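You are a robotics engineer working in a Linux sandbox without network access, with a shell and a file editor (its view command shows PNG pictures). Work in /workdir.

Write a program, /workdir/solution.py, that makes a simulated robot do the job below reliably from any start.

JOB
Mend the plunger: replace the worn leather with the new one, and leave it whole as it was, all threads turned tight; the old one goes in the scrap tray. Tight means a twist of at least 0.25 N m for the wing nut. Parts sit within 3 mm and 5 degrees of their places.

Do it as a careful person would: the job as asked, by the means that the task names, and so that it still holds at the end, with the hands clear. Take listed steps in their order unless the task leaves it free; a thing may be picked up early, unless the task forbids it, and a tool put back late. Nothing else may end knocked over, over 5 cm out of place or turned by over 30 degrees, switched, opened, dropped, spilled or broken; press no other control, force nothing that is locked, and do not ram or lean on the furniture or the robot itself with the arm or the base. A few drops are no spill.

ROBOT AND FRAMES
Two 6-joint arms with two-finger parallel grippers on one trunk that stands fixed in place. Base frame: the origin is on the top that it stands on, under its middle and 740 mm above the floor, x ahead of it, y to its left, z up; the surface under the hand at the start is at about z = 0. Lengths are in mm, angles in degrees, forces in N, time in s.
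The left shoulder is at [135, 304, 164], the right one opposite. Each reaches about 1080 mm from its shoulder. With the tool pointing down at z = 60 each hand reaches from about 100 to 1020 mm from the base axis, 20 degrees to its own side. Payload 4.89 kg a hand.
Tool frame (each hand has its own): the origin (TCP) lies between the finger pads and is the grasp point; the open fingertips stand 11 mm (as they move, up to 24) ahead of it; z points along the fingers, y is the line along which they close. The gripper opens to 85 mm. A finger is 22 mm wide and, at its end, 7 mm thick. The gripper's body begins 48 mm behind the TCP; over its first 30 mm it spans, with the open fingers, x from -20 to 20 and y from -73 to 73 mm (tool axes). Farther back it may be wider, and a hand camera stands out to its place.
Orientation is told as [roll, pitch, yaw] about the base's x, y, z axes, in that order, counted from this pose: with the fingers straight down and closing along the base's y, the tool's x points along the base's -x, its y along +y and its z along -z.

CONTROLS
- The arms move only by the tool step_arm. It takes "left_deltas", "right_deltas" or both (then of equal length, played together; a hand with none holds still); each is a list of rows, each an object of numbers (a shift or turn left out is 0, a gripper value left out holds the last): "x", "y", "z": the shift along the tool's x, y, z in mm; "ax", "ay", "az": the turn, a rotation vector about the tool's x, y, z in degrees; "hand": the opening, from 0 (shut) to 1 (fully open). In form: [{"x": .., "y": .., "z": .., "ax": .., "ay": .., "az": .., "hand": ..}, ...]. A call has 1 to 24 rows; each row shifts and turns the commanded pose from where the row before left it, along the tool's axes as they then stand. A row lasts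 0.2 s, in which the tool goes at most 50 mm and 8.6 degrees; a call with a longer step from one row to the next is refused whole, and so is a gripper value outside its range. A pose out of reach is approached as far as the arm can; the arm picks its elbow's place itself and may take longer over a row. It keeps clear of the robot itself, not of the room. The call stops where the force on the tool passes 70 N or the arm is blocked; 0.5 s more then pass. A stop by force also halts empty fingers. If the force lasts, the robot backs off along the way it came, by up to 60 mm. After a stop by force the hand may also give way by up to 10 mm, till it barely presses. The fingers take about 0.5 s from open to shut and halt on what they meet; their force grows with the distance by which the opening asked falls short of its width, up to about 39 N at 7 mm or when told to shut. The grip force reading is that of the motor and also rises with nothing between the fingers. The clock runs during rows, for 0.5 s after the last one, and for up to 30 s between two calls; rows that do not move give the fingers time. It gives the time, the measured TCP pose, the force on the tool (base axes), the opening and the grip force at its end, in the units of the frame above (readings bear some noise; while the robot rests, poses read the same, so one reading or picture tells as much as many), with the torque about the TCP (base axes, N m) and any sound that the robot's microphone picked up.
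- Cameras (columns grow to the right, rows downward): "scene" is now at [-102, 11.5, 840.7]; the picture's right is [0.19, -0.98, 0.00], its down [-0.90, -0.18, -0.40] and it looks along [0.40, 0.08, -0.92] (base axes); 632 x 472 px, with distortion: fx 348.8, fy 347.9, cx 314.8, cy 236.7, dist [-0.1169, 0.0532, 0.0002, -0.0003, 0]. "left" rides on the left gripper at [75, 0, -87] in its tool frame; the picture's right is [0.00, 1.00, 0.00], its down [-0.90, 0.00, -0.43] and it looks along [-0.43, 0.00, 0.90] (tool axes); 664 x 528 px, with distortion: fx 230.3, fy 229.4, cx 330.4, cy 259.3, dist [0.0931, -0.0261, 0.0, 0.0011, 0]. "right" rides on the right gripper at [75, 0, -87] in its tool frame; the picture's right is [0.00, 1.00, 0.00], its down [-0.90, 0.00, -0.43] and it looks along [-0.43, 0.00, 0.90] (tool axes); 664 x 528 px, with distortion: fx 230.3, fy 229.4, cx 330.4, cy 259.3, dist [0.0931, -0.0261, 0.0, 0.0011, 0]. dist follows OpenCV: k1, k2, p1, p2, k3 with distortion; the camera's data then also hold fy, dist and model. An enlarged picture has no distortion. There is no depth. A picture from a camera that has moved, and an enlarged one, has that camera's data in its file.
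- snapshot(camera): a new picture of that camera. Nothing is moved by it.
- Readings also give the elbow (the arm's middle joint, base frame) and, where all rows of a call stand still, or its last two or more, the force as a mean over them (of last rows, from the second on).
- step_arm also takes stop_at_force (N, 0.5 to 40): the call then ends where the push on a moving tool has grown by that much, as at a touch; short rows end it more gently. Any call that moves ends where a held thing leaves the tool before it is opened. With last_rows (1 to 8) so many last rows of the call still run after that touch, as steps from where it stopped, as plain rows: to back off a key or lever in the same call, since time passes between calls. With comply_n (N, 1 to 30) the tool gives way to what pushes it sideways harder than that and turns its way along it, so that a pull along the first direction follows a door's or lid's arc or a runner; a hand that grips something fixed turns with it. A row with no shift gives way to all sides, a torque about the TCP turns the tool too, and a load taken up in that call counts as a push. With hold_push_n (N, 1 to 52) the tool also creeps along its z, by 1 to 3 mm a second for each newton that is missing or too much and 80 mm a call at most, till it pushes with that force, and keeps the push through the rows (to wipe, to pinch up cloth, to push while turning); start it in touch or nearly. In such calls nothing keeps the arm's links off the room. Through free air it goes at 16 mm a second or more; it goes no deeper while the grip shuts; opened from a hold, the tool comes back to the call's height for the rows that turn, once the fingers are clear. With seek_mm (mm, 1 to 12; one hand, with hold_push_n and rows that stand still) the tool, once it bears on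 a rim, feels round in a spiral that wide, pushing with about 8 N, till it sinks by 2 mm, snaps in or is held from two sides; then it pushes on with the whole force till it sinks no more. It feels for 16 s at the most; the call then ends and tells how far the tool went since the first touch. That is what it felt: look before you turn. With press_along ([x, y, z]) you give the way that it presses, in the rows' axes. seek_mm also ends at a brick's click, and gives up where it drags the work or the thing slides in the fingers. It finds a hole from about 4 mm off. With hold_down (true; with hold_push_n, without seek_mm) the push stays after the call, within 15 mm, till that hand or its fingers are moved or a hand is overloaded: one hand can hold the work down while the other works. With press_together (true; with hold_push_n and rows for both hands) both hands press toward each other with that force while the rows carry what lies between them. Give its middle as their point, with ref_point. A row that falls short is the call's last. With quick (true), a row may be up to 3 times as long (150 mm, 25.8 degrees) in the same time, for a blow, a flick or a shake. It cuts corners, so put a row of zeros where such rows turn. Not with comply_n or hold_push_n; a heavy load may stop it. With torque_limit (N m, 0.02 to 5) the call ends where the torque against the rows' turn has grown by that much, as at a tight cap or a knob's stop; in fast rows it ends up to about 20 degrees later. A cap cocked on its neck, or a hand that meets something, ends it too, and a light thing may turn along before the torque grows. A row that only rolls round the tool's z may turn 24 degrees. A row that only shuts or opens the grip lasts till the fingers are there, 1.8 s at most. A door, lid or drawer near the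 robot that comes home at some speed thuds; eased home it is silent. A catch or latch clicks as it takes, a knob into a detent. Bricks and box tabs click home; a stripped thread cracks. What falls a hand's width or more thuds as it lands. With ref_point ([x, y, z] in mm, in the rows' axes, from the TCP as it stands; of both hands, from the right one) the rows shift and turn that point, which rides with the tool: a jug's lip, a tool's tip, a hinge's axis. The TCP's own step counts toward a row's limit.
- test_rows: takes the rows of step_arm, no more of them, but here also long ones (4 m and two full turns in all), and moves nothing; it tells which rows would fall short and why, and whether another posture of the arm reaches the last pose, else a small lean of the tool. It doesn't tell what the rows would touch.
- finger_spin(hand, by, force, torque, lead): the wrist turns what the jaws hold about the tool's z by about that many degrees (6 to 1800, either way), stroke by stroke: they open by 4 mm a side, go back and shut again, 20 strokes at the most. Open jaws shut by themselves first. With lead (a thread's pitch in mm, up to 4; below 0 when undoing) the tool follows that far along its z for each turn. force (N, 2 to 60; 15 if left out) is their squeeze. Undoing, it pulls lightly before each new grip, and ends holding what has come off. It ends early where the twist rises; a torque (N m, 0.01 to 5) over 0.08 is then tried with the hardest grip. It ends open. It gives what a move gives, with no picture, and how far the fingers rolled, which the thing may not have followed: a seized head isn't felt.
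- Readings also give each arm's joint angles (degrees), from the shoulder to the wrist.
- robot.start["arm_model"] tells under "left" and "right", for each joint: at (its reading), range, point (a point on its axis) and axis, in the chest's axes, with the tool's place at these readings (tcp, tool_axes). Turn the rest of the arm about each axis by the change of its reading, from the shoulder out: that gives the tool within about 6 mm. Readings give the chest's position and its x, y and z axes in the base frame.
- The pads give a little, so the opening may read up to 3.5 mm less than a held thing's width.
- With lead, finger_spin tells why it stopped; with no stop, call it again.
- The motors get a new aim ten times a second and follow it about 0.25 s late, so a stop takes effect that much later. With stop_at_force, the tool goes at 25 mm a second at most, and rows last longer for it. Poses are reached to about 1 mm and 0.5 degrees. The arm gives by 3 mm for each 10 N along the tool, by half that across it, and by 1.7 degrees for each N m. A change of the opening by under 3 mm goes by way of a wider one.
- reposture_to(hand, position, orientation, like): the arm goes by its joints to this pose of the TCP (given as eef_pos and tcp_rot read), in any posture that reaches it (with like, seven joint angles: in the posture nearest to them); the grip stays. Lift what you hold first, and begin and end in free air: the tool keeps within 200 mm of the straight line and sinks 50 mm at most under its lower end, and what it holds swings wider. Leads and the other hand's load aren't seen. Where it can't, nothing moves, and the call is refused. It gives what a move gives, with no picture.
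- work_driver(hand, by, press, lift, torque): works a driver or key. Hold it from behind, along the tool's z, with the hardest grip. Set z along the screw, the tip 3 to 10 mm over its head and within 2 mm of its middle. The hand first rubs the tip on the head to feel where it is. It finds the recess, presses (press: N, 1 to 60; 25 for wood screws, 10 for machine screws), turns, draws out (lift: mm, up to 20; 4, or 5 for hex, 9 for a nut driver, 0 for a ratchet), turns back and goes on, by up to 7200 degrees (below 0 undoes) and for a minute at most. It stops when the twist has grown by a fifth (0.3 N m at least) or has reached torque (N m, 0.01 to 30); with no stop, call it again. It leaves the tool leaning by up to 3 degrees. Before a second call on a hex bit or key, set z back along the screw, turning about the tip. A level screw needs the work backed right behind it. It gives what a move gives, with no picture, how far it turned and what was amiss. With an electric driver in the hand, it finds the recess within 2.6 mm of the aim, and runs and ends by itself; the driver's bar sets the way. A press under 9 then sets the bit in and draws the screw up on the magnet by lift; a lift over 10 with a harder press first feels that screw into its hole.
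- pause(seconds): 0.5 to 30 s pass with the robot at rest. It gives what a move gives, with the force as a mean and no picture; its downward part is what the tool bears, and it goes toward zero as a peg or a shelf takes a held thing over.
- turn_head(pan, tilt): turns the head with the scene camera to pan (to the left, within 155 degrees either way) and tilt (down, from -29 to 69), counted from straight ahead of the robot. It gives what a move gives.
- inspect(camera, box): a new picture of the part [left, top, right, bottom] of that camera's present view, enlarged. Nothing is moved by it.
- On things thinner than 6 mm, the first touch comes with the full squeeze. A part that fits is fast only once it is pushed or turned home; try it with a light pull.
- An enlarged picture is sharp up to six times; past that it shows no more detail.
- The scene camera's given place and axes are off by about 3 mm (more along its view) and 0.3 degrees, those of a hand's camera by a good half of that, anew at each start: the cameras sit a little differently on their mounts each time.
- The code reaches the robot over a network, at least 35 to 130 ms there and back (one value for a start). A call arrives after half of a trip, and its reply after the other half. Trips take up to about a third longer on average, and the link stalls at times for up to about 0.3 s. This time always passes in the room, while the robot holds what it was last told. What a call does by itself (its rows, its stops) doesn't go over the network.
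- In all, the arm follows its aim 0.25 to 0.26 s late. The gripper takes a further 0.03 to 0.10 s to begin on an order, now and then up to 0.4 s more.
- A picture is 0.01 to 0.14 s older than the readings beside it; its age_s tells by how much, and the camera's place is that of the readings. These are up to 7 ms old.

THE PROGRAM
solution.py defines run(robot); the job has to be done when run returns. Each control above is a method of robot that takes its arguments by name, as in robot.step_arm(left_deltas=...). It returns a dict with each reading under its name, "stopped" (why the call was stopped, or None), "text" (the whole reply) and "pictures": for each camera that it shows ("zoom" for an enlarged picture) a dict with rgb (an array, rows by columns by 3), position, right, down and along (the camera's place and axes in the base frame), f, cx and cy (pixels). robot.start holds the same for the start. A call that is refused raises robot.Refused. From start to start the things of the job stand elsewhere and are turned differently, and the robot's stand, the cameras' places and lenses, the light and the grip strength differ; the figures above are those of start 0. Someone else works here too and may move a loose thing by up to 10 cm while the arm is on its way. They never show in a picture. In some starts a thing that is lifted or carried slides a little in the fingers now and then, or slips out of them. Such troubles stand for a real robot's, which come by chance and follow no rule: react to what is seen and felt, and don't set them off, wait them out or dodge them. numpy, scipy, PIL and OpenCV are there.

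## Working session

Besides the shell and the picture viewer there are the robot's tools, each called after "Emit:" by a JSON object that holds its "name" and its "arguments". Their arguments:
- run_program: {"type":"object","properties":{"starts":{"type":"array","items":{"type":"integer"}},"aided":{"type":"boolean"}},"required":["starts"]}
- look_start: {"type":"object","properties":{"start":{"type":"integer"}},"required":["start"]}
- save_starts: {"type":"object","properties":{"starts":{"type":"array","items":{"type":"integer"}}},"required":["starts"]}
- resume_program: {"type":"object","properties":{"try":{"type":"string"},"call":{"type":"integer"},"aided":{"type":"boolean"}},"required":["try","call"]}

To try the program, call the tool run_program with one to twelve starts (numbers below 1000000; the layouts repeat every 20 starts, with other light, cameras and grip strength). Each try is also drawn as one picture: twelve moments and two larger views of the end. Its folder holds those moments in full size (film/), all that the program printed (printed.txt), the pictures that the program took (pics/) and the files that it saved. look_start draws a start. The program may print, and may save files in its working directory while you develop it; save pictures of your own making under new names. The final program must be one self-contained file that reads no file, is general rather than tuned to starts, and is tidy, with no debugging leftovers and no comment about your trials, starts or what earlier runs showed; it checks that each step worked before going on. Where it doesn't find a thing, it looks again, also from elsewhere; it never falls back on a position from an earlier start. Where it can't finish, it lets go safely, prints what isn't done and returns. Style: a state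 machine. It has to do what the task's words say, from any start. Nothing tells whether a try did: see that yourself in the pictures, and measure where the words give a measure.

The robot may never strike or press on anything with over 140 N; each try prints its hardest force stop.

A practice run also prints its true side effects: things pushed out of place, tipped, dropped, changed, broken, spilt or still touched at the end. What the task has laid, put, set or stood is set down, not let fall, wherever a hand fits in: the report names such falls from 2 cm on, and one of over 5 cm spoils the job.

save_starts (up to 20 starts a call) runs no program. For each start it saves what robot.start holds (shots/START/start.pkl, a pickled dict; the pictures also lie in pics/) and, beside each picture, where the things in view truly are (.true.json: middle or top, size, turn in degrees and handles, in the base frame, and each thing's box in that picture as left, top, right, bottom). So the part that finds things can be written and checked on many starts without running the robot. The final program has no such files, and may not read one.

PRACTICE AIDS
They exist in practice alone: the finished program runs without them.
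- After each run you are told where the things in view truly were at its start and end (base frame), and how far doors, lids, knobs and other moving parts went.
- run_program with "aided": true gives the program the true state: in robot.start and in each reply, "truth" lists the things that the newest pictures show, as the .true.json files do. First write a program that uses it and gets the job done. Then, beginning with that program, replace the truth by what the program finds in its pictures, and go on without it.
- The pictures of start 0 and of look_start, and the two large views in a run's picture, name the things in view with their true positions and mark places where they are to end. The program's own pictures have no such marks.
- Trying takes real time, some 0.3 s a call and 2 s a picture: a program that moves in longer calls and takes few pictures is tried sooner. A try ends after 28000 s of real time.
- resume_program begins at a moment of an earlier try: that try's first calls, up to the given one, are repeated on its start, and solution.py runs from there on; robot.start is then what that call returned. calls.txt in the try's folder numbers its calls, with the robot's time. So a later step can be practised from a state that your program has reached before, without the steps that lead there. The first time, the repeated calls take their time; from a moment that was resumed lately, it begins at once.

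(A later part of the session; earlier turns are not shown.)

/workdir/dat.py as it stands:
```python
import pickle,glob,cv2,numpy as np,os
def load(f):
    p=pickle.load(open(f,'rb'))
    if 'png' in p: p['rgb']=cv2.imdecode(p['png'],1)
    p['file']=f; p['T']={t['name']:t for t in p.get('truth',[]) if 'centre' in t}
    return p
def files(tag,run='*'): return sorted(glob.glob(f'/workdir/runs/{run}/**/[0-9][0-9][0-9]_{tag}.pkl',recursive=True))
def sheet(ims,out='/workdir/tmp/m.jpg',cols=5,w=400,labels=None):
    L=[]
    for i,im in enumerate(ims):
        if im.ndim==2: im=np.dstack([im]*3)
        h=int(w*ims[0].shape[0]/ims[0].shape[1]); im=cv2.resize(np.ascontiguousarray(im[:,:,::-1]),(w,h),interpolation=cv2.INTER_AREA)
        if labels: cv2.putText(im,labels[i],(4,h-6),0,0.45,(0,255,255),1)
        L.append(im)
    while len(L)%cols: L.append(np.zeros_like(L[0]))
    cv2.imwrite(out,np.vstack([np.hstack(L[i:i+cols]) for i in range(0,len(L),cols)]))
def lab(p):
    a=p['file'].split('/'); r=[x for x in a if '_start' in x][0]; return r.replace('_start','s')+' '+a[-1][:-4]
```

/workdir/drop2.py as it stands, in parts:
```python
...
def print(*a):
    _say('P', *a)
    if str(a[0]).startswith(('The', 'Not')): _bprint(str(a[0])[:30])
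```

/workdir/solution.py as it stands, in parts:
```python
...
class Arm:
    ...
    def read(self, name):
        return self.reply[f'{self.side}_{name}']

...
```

View /workdir/runs/029_start202/film.png

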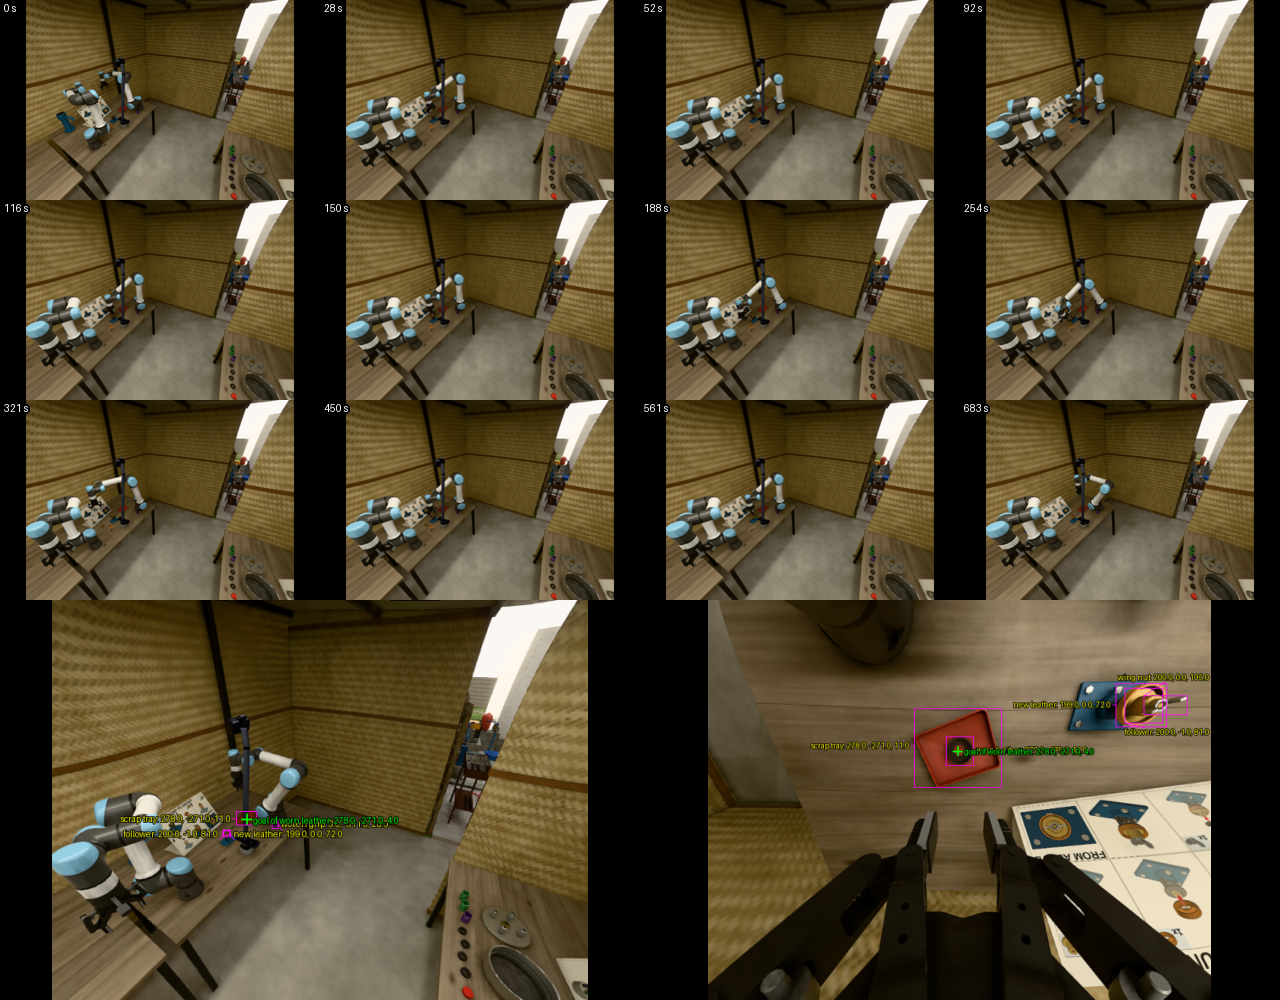

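```bash
cd /workdir; ls runs/029_start202/film runs/029_start202/pics | head -30; ls runs/029_start207/pics | wc -l
```

```text
runs/029_start202/film:
00_0s.png
01_28s.png
02_52s.png
03_92s.png
04_116s.png
05_150s.png
06_188s.png
07_254s.png
08_321s.png
09_450s.png
10_561s.png
11_683s.png

runs/029_start202/pics:
000_left.json
000_left.png
000_right.json
000_right.png
000_scene.json
000_scene.png
006_zoom.json
006_zoom.png
007_zoom.json
007_zoom.png
008_zoom.json
008_zoom.png
012_zoom.json
012_zoom.png
014_zoom.json
80
```

```bash
cd /workdir && python - <<'E'
from dat import *
ims=[];L=[]
for s in range(200,210):
    f=sorted(glob.glob(f'runs/029_start{s}/pics/*_zoom.png'))
    ims.append(cv2.imread(f[-5])[:,:,::-1]); L.append(f'{s} {f[-5][-12:-9]}')
sheet(ims,cols=5,w=300,labels=L)
E
```

```text
(no output)
```

View /workdir/tmp/m.jpg

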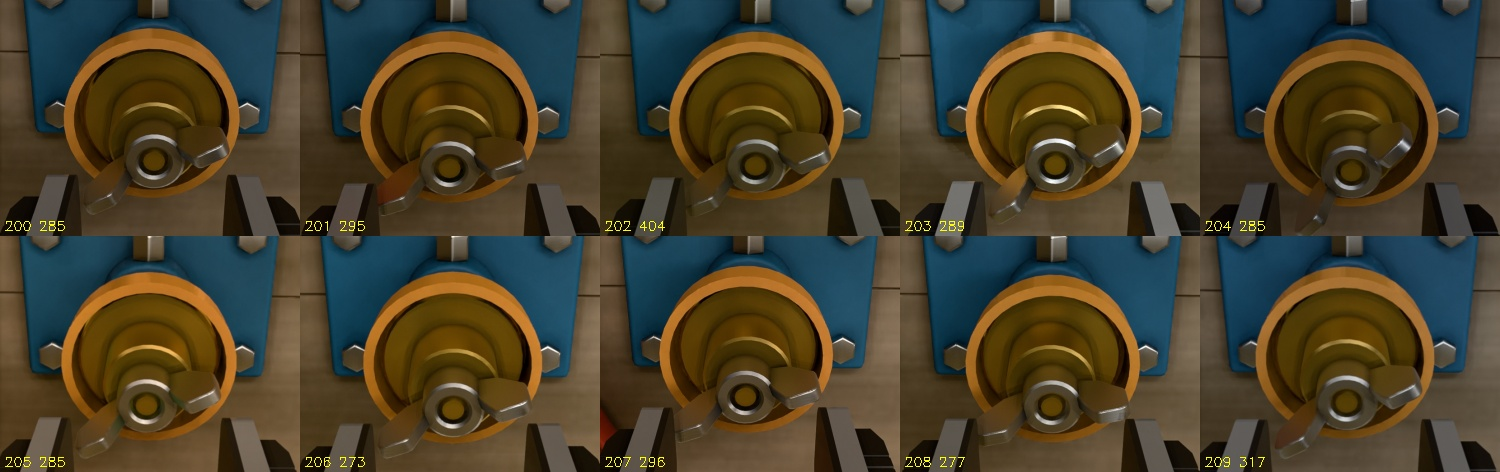

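```bash
cd /workdir && python - <<'E'
import re,glob
for f in sorted(glob.glob('runs/026*/data/log.txt')):
    out=[]
    for l in open(f):
        m=re.match(r'M \d+ tighten .* y(-?\d+) F.* T(-?[\d.]+) o([\d.]+) (\(\[.*\], (-?[\d.]+),)?',l)
        if m: out.append(f"{(float(m[5])%180 if m[5] else -1):.0f}:{float(m[2]):.2f}")
    print(f[14:17],' '.join(out[-14:]))
E
```

```text
122 5:0.06 5:0.01 5:0.06 3:0.09 177:0.20 170:0.24 164:0.24 158:0.29 152:0.44 145:0.36 139:0.52 132:0.60 126:0.78
123 0:0.00 0:-0.01 0:-0.03 179:0.09 173:0.18 166:0.18 160:0.20 153:0.32 147:0.28 141:0.46 134:0.44 128:0.58 122:0.66
124 178:-0.01 178:-0.01 178:0.02 175:0.16 169:0.18 163:0.18 156:0.26 150:0.25 143:0.32 137:0.45 131:0.45 124:0.53 118:0.79
125 177:0.01 177:-0.07 177:0.00 174:0.15 168:0.13 162:0.14 155:0.24 148:0.36 142:0.33 136:0.46 130:0.46 123:0.54 117:0.66
126 173:0.04 173:0.03 173:0.06 170:0.13 163:0.17 157:0.18 151:0.34 145:0.27 138:0.47 132:0.45 125:0.43 119:0.79 113:0.60
127 168:0.06 168:-0.03 168:0.01 166:0.14 160:0.19 153:0.18 146:0.28 140:0.29 134:0.38 128:0.45 121:0.50 115:0.63 109:0.81
128 154:0.09 154:0.01 154:0.03 152:0.11 145:0.21 139:0.20 133:0.25 126:0.27 120:0.28 114:0.41 107:0.44 101:0.55 95:0.58 88:0.78
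129 179:0.08 179:0.01 179:0.06 177:0.12 170:0.12 164:0.16 158:0.24 151:0.40 145:0.42 138:0.50 132:0.62 126:0.56 120:0.61 113:0.87
130 170:0.04 170:-0.04 170:-0.03 169:0.18 163:0.22 157:0.21 151:0.26 144:0.27 138:0.46 131:0.61 125:0.66
131 167:0.04 167:0.01 167:0.00 166:0.16 159:0.14 153:0.15 147:0.19 140:0.20 134:0.23 128:0.57 121:0.57 115:0.65
132 1:0.07 1:-0.09 1:0.00 178:0.13 172:0.13 166:0.18 159:0.29 152:0.34 147:0.35 140:0.61 134:0.59 128:0.68
133 179:0.00 179:-0.02 179:-0.02 177:0.15 170:0.18 164:0.19 158:0.22 151:0.27 145:0.25 139:0.51 133:0.46 126:0.71 120:0.69
```

Emit:
{"name": "run_program", "arguments": {"starts": [210,211,212,213,214,215,216,217,218,219]}}

```text
start 210: the program ran to its end; ended at 417 s after 251 calls; force stops 0; side effects: none; picture: runs/030_start210/film.png
truly, at the start (base frame, mm): new leather middle [348.0, 160.0, 8.0], turned 53.0 degrees; follower middle [250.0, 50.0, 81.0], turned -90.0 degrees; wing nut middle [250.0, 50.0, 105.0], turned -90.0 degrees; worn leather middle [250.0, 50.0, 72.0], turned -90.0 degrees; scrap tray top [168.0, -121.0, 4.0], turned -88.0 degrees; pump barrel middle [612.0, 480.0, 140.0], turned -55.0 degrees; leaflet middle [555.0, 122.0, 133.0], turned -106.0 degrees
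truly, at the end (base frame, mm): new leather middle [250.0, 50.0, 72.0], turned 51.0 degrees; follower middle [251.0, 50.0, 81.0], turned -94.0 degrees; wing nut middle [250.0, 50.0, 105.0], turned 99.0 degrees; worn leather middle [171.0, -123.0, 12.0], turned -90.0 degrees; scrap tray top [168.0, -121.0, 4.0], turned -88.0 degrees; scrap tray middle [168.0, -121.0, 11.0], turned -88.0 degrees; woven grip middle [60.0, -270.0, 28.0], turned -77.0 degrees
The plunger is mended and the worn leather lies in the scrap tray.

start 211: the program ran to its end; ended at 410 s after 253 calls; force stops 0; side effects: none; picture: runs/030_start211/film.png
truly, at the start (base frame, mm): new leather middle [292.0, 185.0, 8.0], turned -87.0 degrees; follower middle [300.0, 50.0, 81.0], turned -90.0 degrees; worn leather middle [300.0, 50.0, 72.0], turned -90.0 degrees; scrap tray top [341.0, -209.0, 4.0], turned -85.0 degrees; pump barrel middle [662.0, 480.0, 140.0], turned -55.0 degrees; leaflet middle [612.0, -3.0, 133.0], turned -107.0 degrees; scrap tray middle [341.0, -209.0, 11.0], turned -85.0 degrees
truly, at the end (base frame, mm): new leather middle [299.0, 50.0, 72.0], turned -89.0 degrees; follower middle [300.0, 50.0, 81.0], turned -94.0 degrees; wing nut middle [300.0, 50.0, 105.0], turned 111.0 degrees; worn leather middle [343.0, -209.0, 12.0], turned -90.0 degrees; scrap tray top [341.0, -209.0, 4.0], turned -85.0 degrees; scrap tray middle [341.0, -209.0, 11.0], turned -85.0 degrees; woven grip middle [110.0, -270.0, 28.0], turned -77.0 degrees; leaflet middle [612.0, -3.0, 133.0], turned -107.0 degrees
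The plunger is mended and the worn leather lies in the scrap tray.

start 212: the program ran to its end; ended at 482 s after 291 calls; force stops 0; side effects: none; picture: runs/030_start212/film.png
truly, at the start (base frame, mm): new leather middle [203.0, 261.0, 8.0], turned -117.0 degrees; follower middle [250.0, 150.0, 81.0], turned -90.0 degrees; wing nut middle [250.0, 150.0, 105.0], turned -90.0 degrees; worn leather middle [250.0, 150.0, 72.0], turned -90.0 degrees; scrap tray top [178.0, -15.0, 4.0], turned -112.0 degrees; pump barrel middle [612.0, 580.0, 140.0], turned -55.0 degrees; leaflet middle [598.0, 115.0, 133.0], turned -82.0 degrees; scrap tray middle [178.0, -15.0, 11.0], turned -112.0 degrees
truly, at the end (base frame, mm): new leather middle [250.0, 149.0, 72.0], turned -118.0 degrees; follower middle [250.0, 149.0, 81.0], turned -60.0 degrees; wing nut middle [250.0, 150.0, 105.0], turned 124.0 degrees; worn leather middle [181.0, -19.0, 12.0], turned -90.0 degrees; scrap tray top [178.0, -15.0, 4.0], turned -112.0 degrees; scrap tray middle [178.0, -15.0, 11.0], turned -112.0 degrees; woven grip middle [60.0, -170.0, 28.0], turned -77.0 degrees
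fit_follower: the part slipped out of the fingers
The plunger is mended and the worn leather lies in the scrap tray.

start 213: the program ran to its end; ended at 449 s after 263 calls; force stops 0; side effects: none; picture: runs/030_start213/film.png
truly, at the start (base frame, mm): new leather middle [347.0, 54.0, 8.0], turned 77.0 degrees; scrap tray top [198.0, -174.0, 4.0], turned -95.0 degrees; leaflet middle [558.0, -94.0, 133.0], turned -101.0 degrees; pump barrel middle [612.0, 430.0, 140.0], turned -55.0 degrees
truly, at the end (base frame, mm): new leather middle [250.0, -1.0, 72.0], turned 75.0 degrees; follower middle [250.0, -1.0, 81.0], turned -82.0 degrees; wing nut middle [250.0, 0.0, 105.0], turned 108.0 degrees; worn leather middle [198.0, -175.0, 12.0], turned -90.0 degrees; scrap tray top [198.0, -174.0, 4.0], turned -95.0 degrees; scrap tray middle [198.0, -174.0, 11.0], turned -95.0 degrees; woven grip middle [93.0, -263.0, 28.0], turned -54.0 degrees; leaflet middle [558.0, -94.0, 133.0], turned -101.0 degrees
lay_follower: the part slipped out of the fingers
The plunger is mended and the worn leather lies in the scrap tray.

start 214: the program ran to its end; ended at 410 s after 238 calls; force stops 0; side effects: none; picture: runs/030_start214/film.png
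truly, at the start (base frame, mm): new leather middle [267.0, 232.0, 8.0], turned -55.0 degrees; scrap tray top [278.0, -82.0, 4.0], turned -123.0 degrees; pump barrel middle [562.0, 480.0, 140.0], turned -55.0 degrees; leaflet middle [553.0, 86.0, 133.0], turned -75.0 degrees; scrap tray middle [278.0, -82.0, 11.0], turned -123.0 degrees
truly, at the end (base frame, mm): new leather middle [200.0, 51.0, 72.0], turned -57.0 degrees; follower middle [201.0, 50.0, 81.0], turned -97.0 degrees; wing nut middle [200.0, 50.0, 105.0], turned 119.0 degrees; worn leather middle [284.0, -85.0, 12.0], turned -90.0 degrees; scrap tray top [278.0, -82.0, 4.0], turned -123.0 degrees; scrap tray middle [278.0, -82.0, 11.0], turned -123.0 degrees; leaflet middle [553.0, 86.0, 133.0], turned -75.0 degrees
The plunger is mended and the worn leather lies in the scrap tray.

start 215: the program ran to its end; ended at 445 s after 262 calls; force stops 0; side effects: none; picture: runs/030_start215/film.png
truly, at the start (base frame, mm): new leather middle [257.0, 363.0, 8.0], turned -87.0 degrees; follower middle [300.0, 100.0, 81.0], turned -90.0 degrees; wing nut middle [300.0, 100.0, 105.0], turned -90.0 degrees; worn leather middle [300.0, 100.0, 72.0], turned -90.0 degrees; scrap tray top [264.0, -52.0, 4.0], turned -117.0 degrees; pump barrel middle [662.0, 530.0, 140.0], turned -55.0 degrees; leaflet middle [591.0, 95.0, 133.0], turned -92.0 degrees; scrap tray middle [264.0, -52.0, 11.0], turned -117.0 degrees
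truly, at the end (base frame, mm): new leather middle [299.0, 100.0, 72.0], turned -90.0 degrees; follower middle [300.0, 100.0, 81.0], turned -94.0 degrees; wing nut middle [300.0, 100.0, 105.0], turned 102.0 degrees; worn leather middle [269.0, -55.0, 12.0], turned -90.0 degrees; scrap tray top [264.0, -52.0, 4.0], turned -117.0 degrees; scrap tray middle [264.0, -52.0, 11.0], turned -117.0 degrees; woven grip middle [110.0, -220.0, 28.0], turned -77.0 degrees; leaflet middle [591.0, 95.0, 133.0], turned -92.0 degrees
The plunger is mended and the worn leather lies in the scrap tray.

start 216: the program ran to its end; ended at 416 s after 251 calls; force stops 0; side effects: none; picture: runs/030_start216/film.png
truly, at the start (base frame, mm): pump barrel middle [612.0, 480.0, 140.0], turned -55.0 degrees; leaflet middle [502.0, 34.0, 133.0], turned -94.0 degrees; scrap tray middle [274.0, -190.0, 11.0], turned -119.0 degrees
truly, at the end (base frame, mm): new leather middle [250.0, 50.0, 72.0], turned -95.0 degrees; follower middle [250.0, 49.0, 81.0], turned -94.0 degrees; wing nut middle [250.0, 50.0, 105.0], turned 108.0 degrees; worn leather middle [277.0, -192.0, 12.0], turned -90.0 degrees; scrap tray top [274.0, -190.0, 4.0], turned -119.0 degrees; scrap tray middle [274.0, -190.0, 11.0], turned -119.0 degrees; woven grip middle [60.0, -270.0, 28.0], turned -77.0 degrees; leaflet middle [502.0, 34.0, 133.0], turned -94.0 degrees
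The plunger is mended and the worn leather lies in the scrap tray.

start 217: the program ran to its end; ended at 430 s after 249 calls; force stops 0; side effects: none; picture: runs/030_start217/film.png
truly, at the start (base frame, mm): new leather middle [206.0, 298.0, 8.0], turned 64.0 degrees; scrap tray top [251.0, -228.0, 4.0], turned -70.0 degrees; pump barrel middle [612.0, 480.0, 140.0], turned -55.0 degrees; leaflet middle [508.0, -50.0, 133.0], turned -93.0 degrees; scrap tray middle [251.0, -228.0, 11.0], turned -70.0 degrees
truly, at the end (base frame, mm): new leather middle [250.0, 49.0, 72.0], turned 62.0 degrees; follower middle [251.0, 50.0, 81.0], turned -94.0 degrees; wing nut middle [250.0, 50.0, 105.0], turned 122.0 degrees; worn leather middle [253.0, -232.0, 12.0], turned -91.0 degrees; scrap tray top [251.0, -228.0, 4.0], turned -70.0 degrees; scrap tray middle [251.0, -228.0, 11.0], turned -70.0 degrees; woven grip middle [60.0, -270.0, 28.0], turned -77.0 degrees; leaflet middle [508.0, -50.0, 133.0], turned -93.0 degrees
The plunger is mended and the worn leather lies in the scrap tray.

start 218: the program ran to its end; ended at 402 s after 235 calls; force stops 0; side effects: none; picture: runs/030_start218/film.png
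truly, at the start (base frame, mm): new leather middle [394.0, 193.0, 8.0], turned -51.0 degrees; follower middle [300.0, 100.0, 81.0], turned -90.0 degrees; wing nut middle [300.0, 100.0, 105.0], turned -90.0 degrees; worn leather middle [300.0, 100.0, 72.0], turned -90.0 degrees; scrap tray top [326.0, -172.0, 4.0], turned -100.0 degrees; pump barrel middle [662.0, 530.0, 140.0], turned -55.0 degrees; leaflet middle [611.0, 133.0, 133.0], turned -72.0 degrees; scrap tray middle [326.0, -172.0, 11.0], turned -100.0 degrees
truly, at the end (base frame, mm): new leather middle [300.0, 100.0, 72.0], turned -53.0 degrees; follower middle [300.0, 100.0, 81.0], turned -94.0 degrees; wing nut middle [300.0, 100.0, 105.0], turned 113.0 degrees; worn leather middle [327.0, -176.0, 12.0], turned -90.0 degrees; scrap tray top [326.0, -172.0, 4.0], turned -100.0 degrees; scrap tray middle [326.0, -172.0, 11.0], turned -100.0 degrees; woven grip middle [110.0, -220.0, 28.0], turned -77.0 degrees
The plunger is mended and the worn leather lies in the scrap tray.

start 219: the program ran to its end; ended at 419 s after 240 calls; force stops 0; side effects: none; picture: runs/030_start219/film.png
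truly, at the start (base frame, mm): new leather middle [401.0, 230.0, 8.0], turned -21.0 degrees; follower middle [300.0, 150.0, 81.0], turned -90.0 degrees; wing nut middle [300.0, 150.0, 105.0], turned -90.0 degrees; worn leather middle [300.0, 150.0, 72.0], turned -90.0 degrees; scrap tray top [252.0, -125.0, 4.0], turned -118.0 degrees; leaflet middle [601.0, 74.0, 133.0], turned -79.0 degrees; pump barrel middle [662.0, 580.0, 140.0], turned -55.0 degrees
truly, at the end (base frame, mm): new leather middle [300.0, 150.0, 72.0], turned -24.0 degrees; follower middle [300.0, 150.0, 81.0], turned -94.0 degrees; wing nut middle [300.0, 150.0, 105.0], turned 116.0 degrees; worn leather middle [256.0, -128.0, 12.0], turned -89.0 degrees; scrap tray top [252.0, -125.0, 4.0], turned -118.0 degrees; scrap tray middle [252.0, -125.0, 11.0], turned -118.0 degrees; woven grip middle [110.0, -170.0, 28.0], turned -77.0 degrees; leaflet middle [601.0, 74.0, 133.0], turned -79.0 degrees
The plunger is mended and the worn leather lies in the scrap tray.
```

```bash
cd /workdir; cmp solution.py sol_v3.py && cmp solution.py runs/030_start219/solution.py && echo same; python - <<'E'
from dat import *
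ims=[];L=[]
for k in (-5,-1):
  for s in range(210,220):
    f=sorted(glob.glob(f'runs/030_start{s}/pics/*_zoom.png'))
    ims.append(cv2.imread(f[k])[:,:,::-1]); L.append(f'{s}')
sheet(ims,cols=5,w=260,labels=L)
E
python - <<'E'
import ast,re
s=open('/workdir/solution.py').read(); t=ast.parse(s)
names=[n.name for n in ast.walk(t) if isinstance(n,(ast.FunctionDef,ast.ClassDef))]+[x.id for n in t.body if isinstance(n,ast.Assign) for x in n.targets]
print('unused:',[n for n in set(names) if len(re.findall(r'\b'+n+r'\b',s))<2])
print([l.strip() for l in s.split('\n') if '#' in l or 'print(' in l or l.startswith(('import','from'))])
E
```

```text
same
unused: []
['import copy', 'from itertools import product', 'import cv2', 'import numpy as np', 'from scipy.spatial.transform import Rotation', 'TRAVEL = 160.0      # TCP height at which whatever the fingers hold clears the stud', "WRIST = 242.0       # from the TCP back to the wrist's middle", "REACH = 875.0       # from the arm's foot out to the wrist, at the travel height", 'HOVER = 40.0        # height over the grip from which a part is measured', "WING_GAPE = 53.0    # opening at which the fingers swing round the nut's wings", 'TIGHT = 0.6         # N m, well over the 0.25 asked for', 'BITE = 10.0         # how far the fingertips reach past the widest place of a tipped part', 'STEEPEST = 65.0     # lean of the hand at which a part can still be set down', 'SURE = 0.55         # agreement from which a close look counts as a find', 'PROPPED = [(12, 0), (24, 0), (156, 0), (168, 0)]    # ways of lying on the edge of something', "print(f'{state.__name__}: {trouble}')", "print('The plunger is mended and the worn leather lies in the scrap tray.')", '# States', '# Troubles', "print(f'recover: {trouble}')", "print(f'give_up: {trouble}')",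 "print('Not done:', ', '.join(step.__name__.replace('_', ' ') for step in steps[steps.index(state):]))", '# Seeing', '# Room for the hand', '# Moving']
```

View /workdir/tmp/m.jpg

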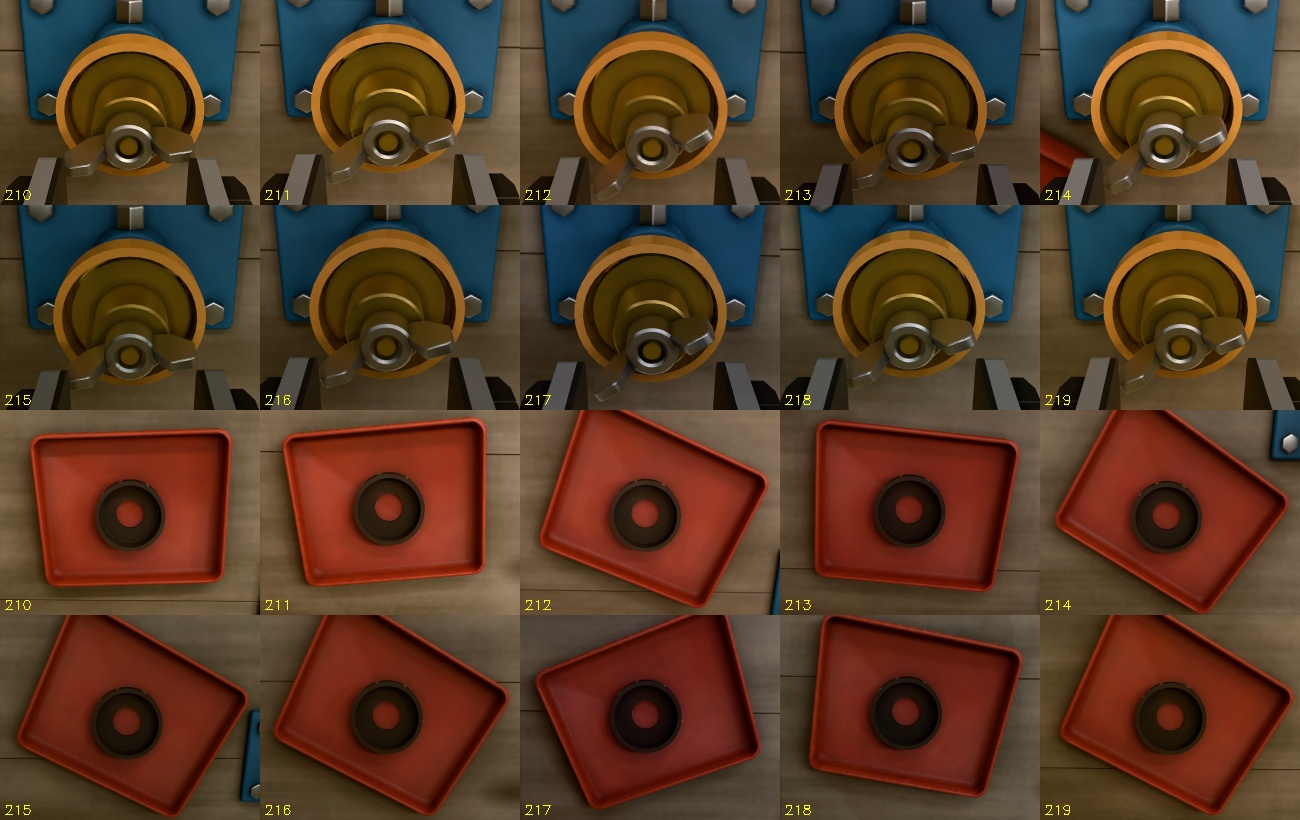

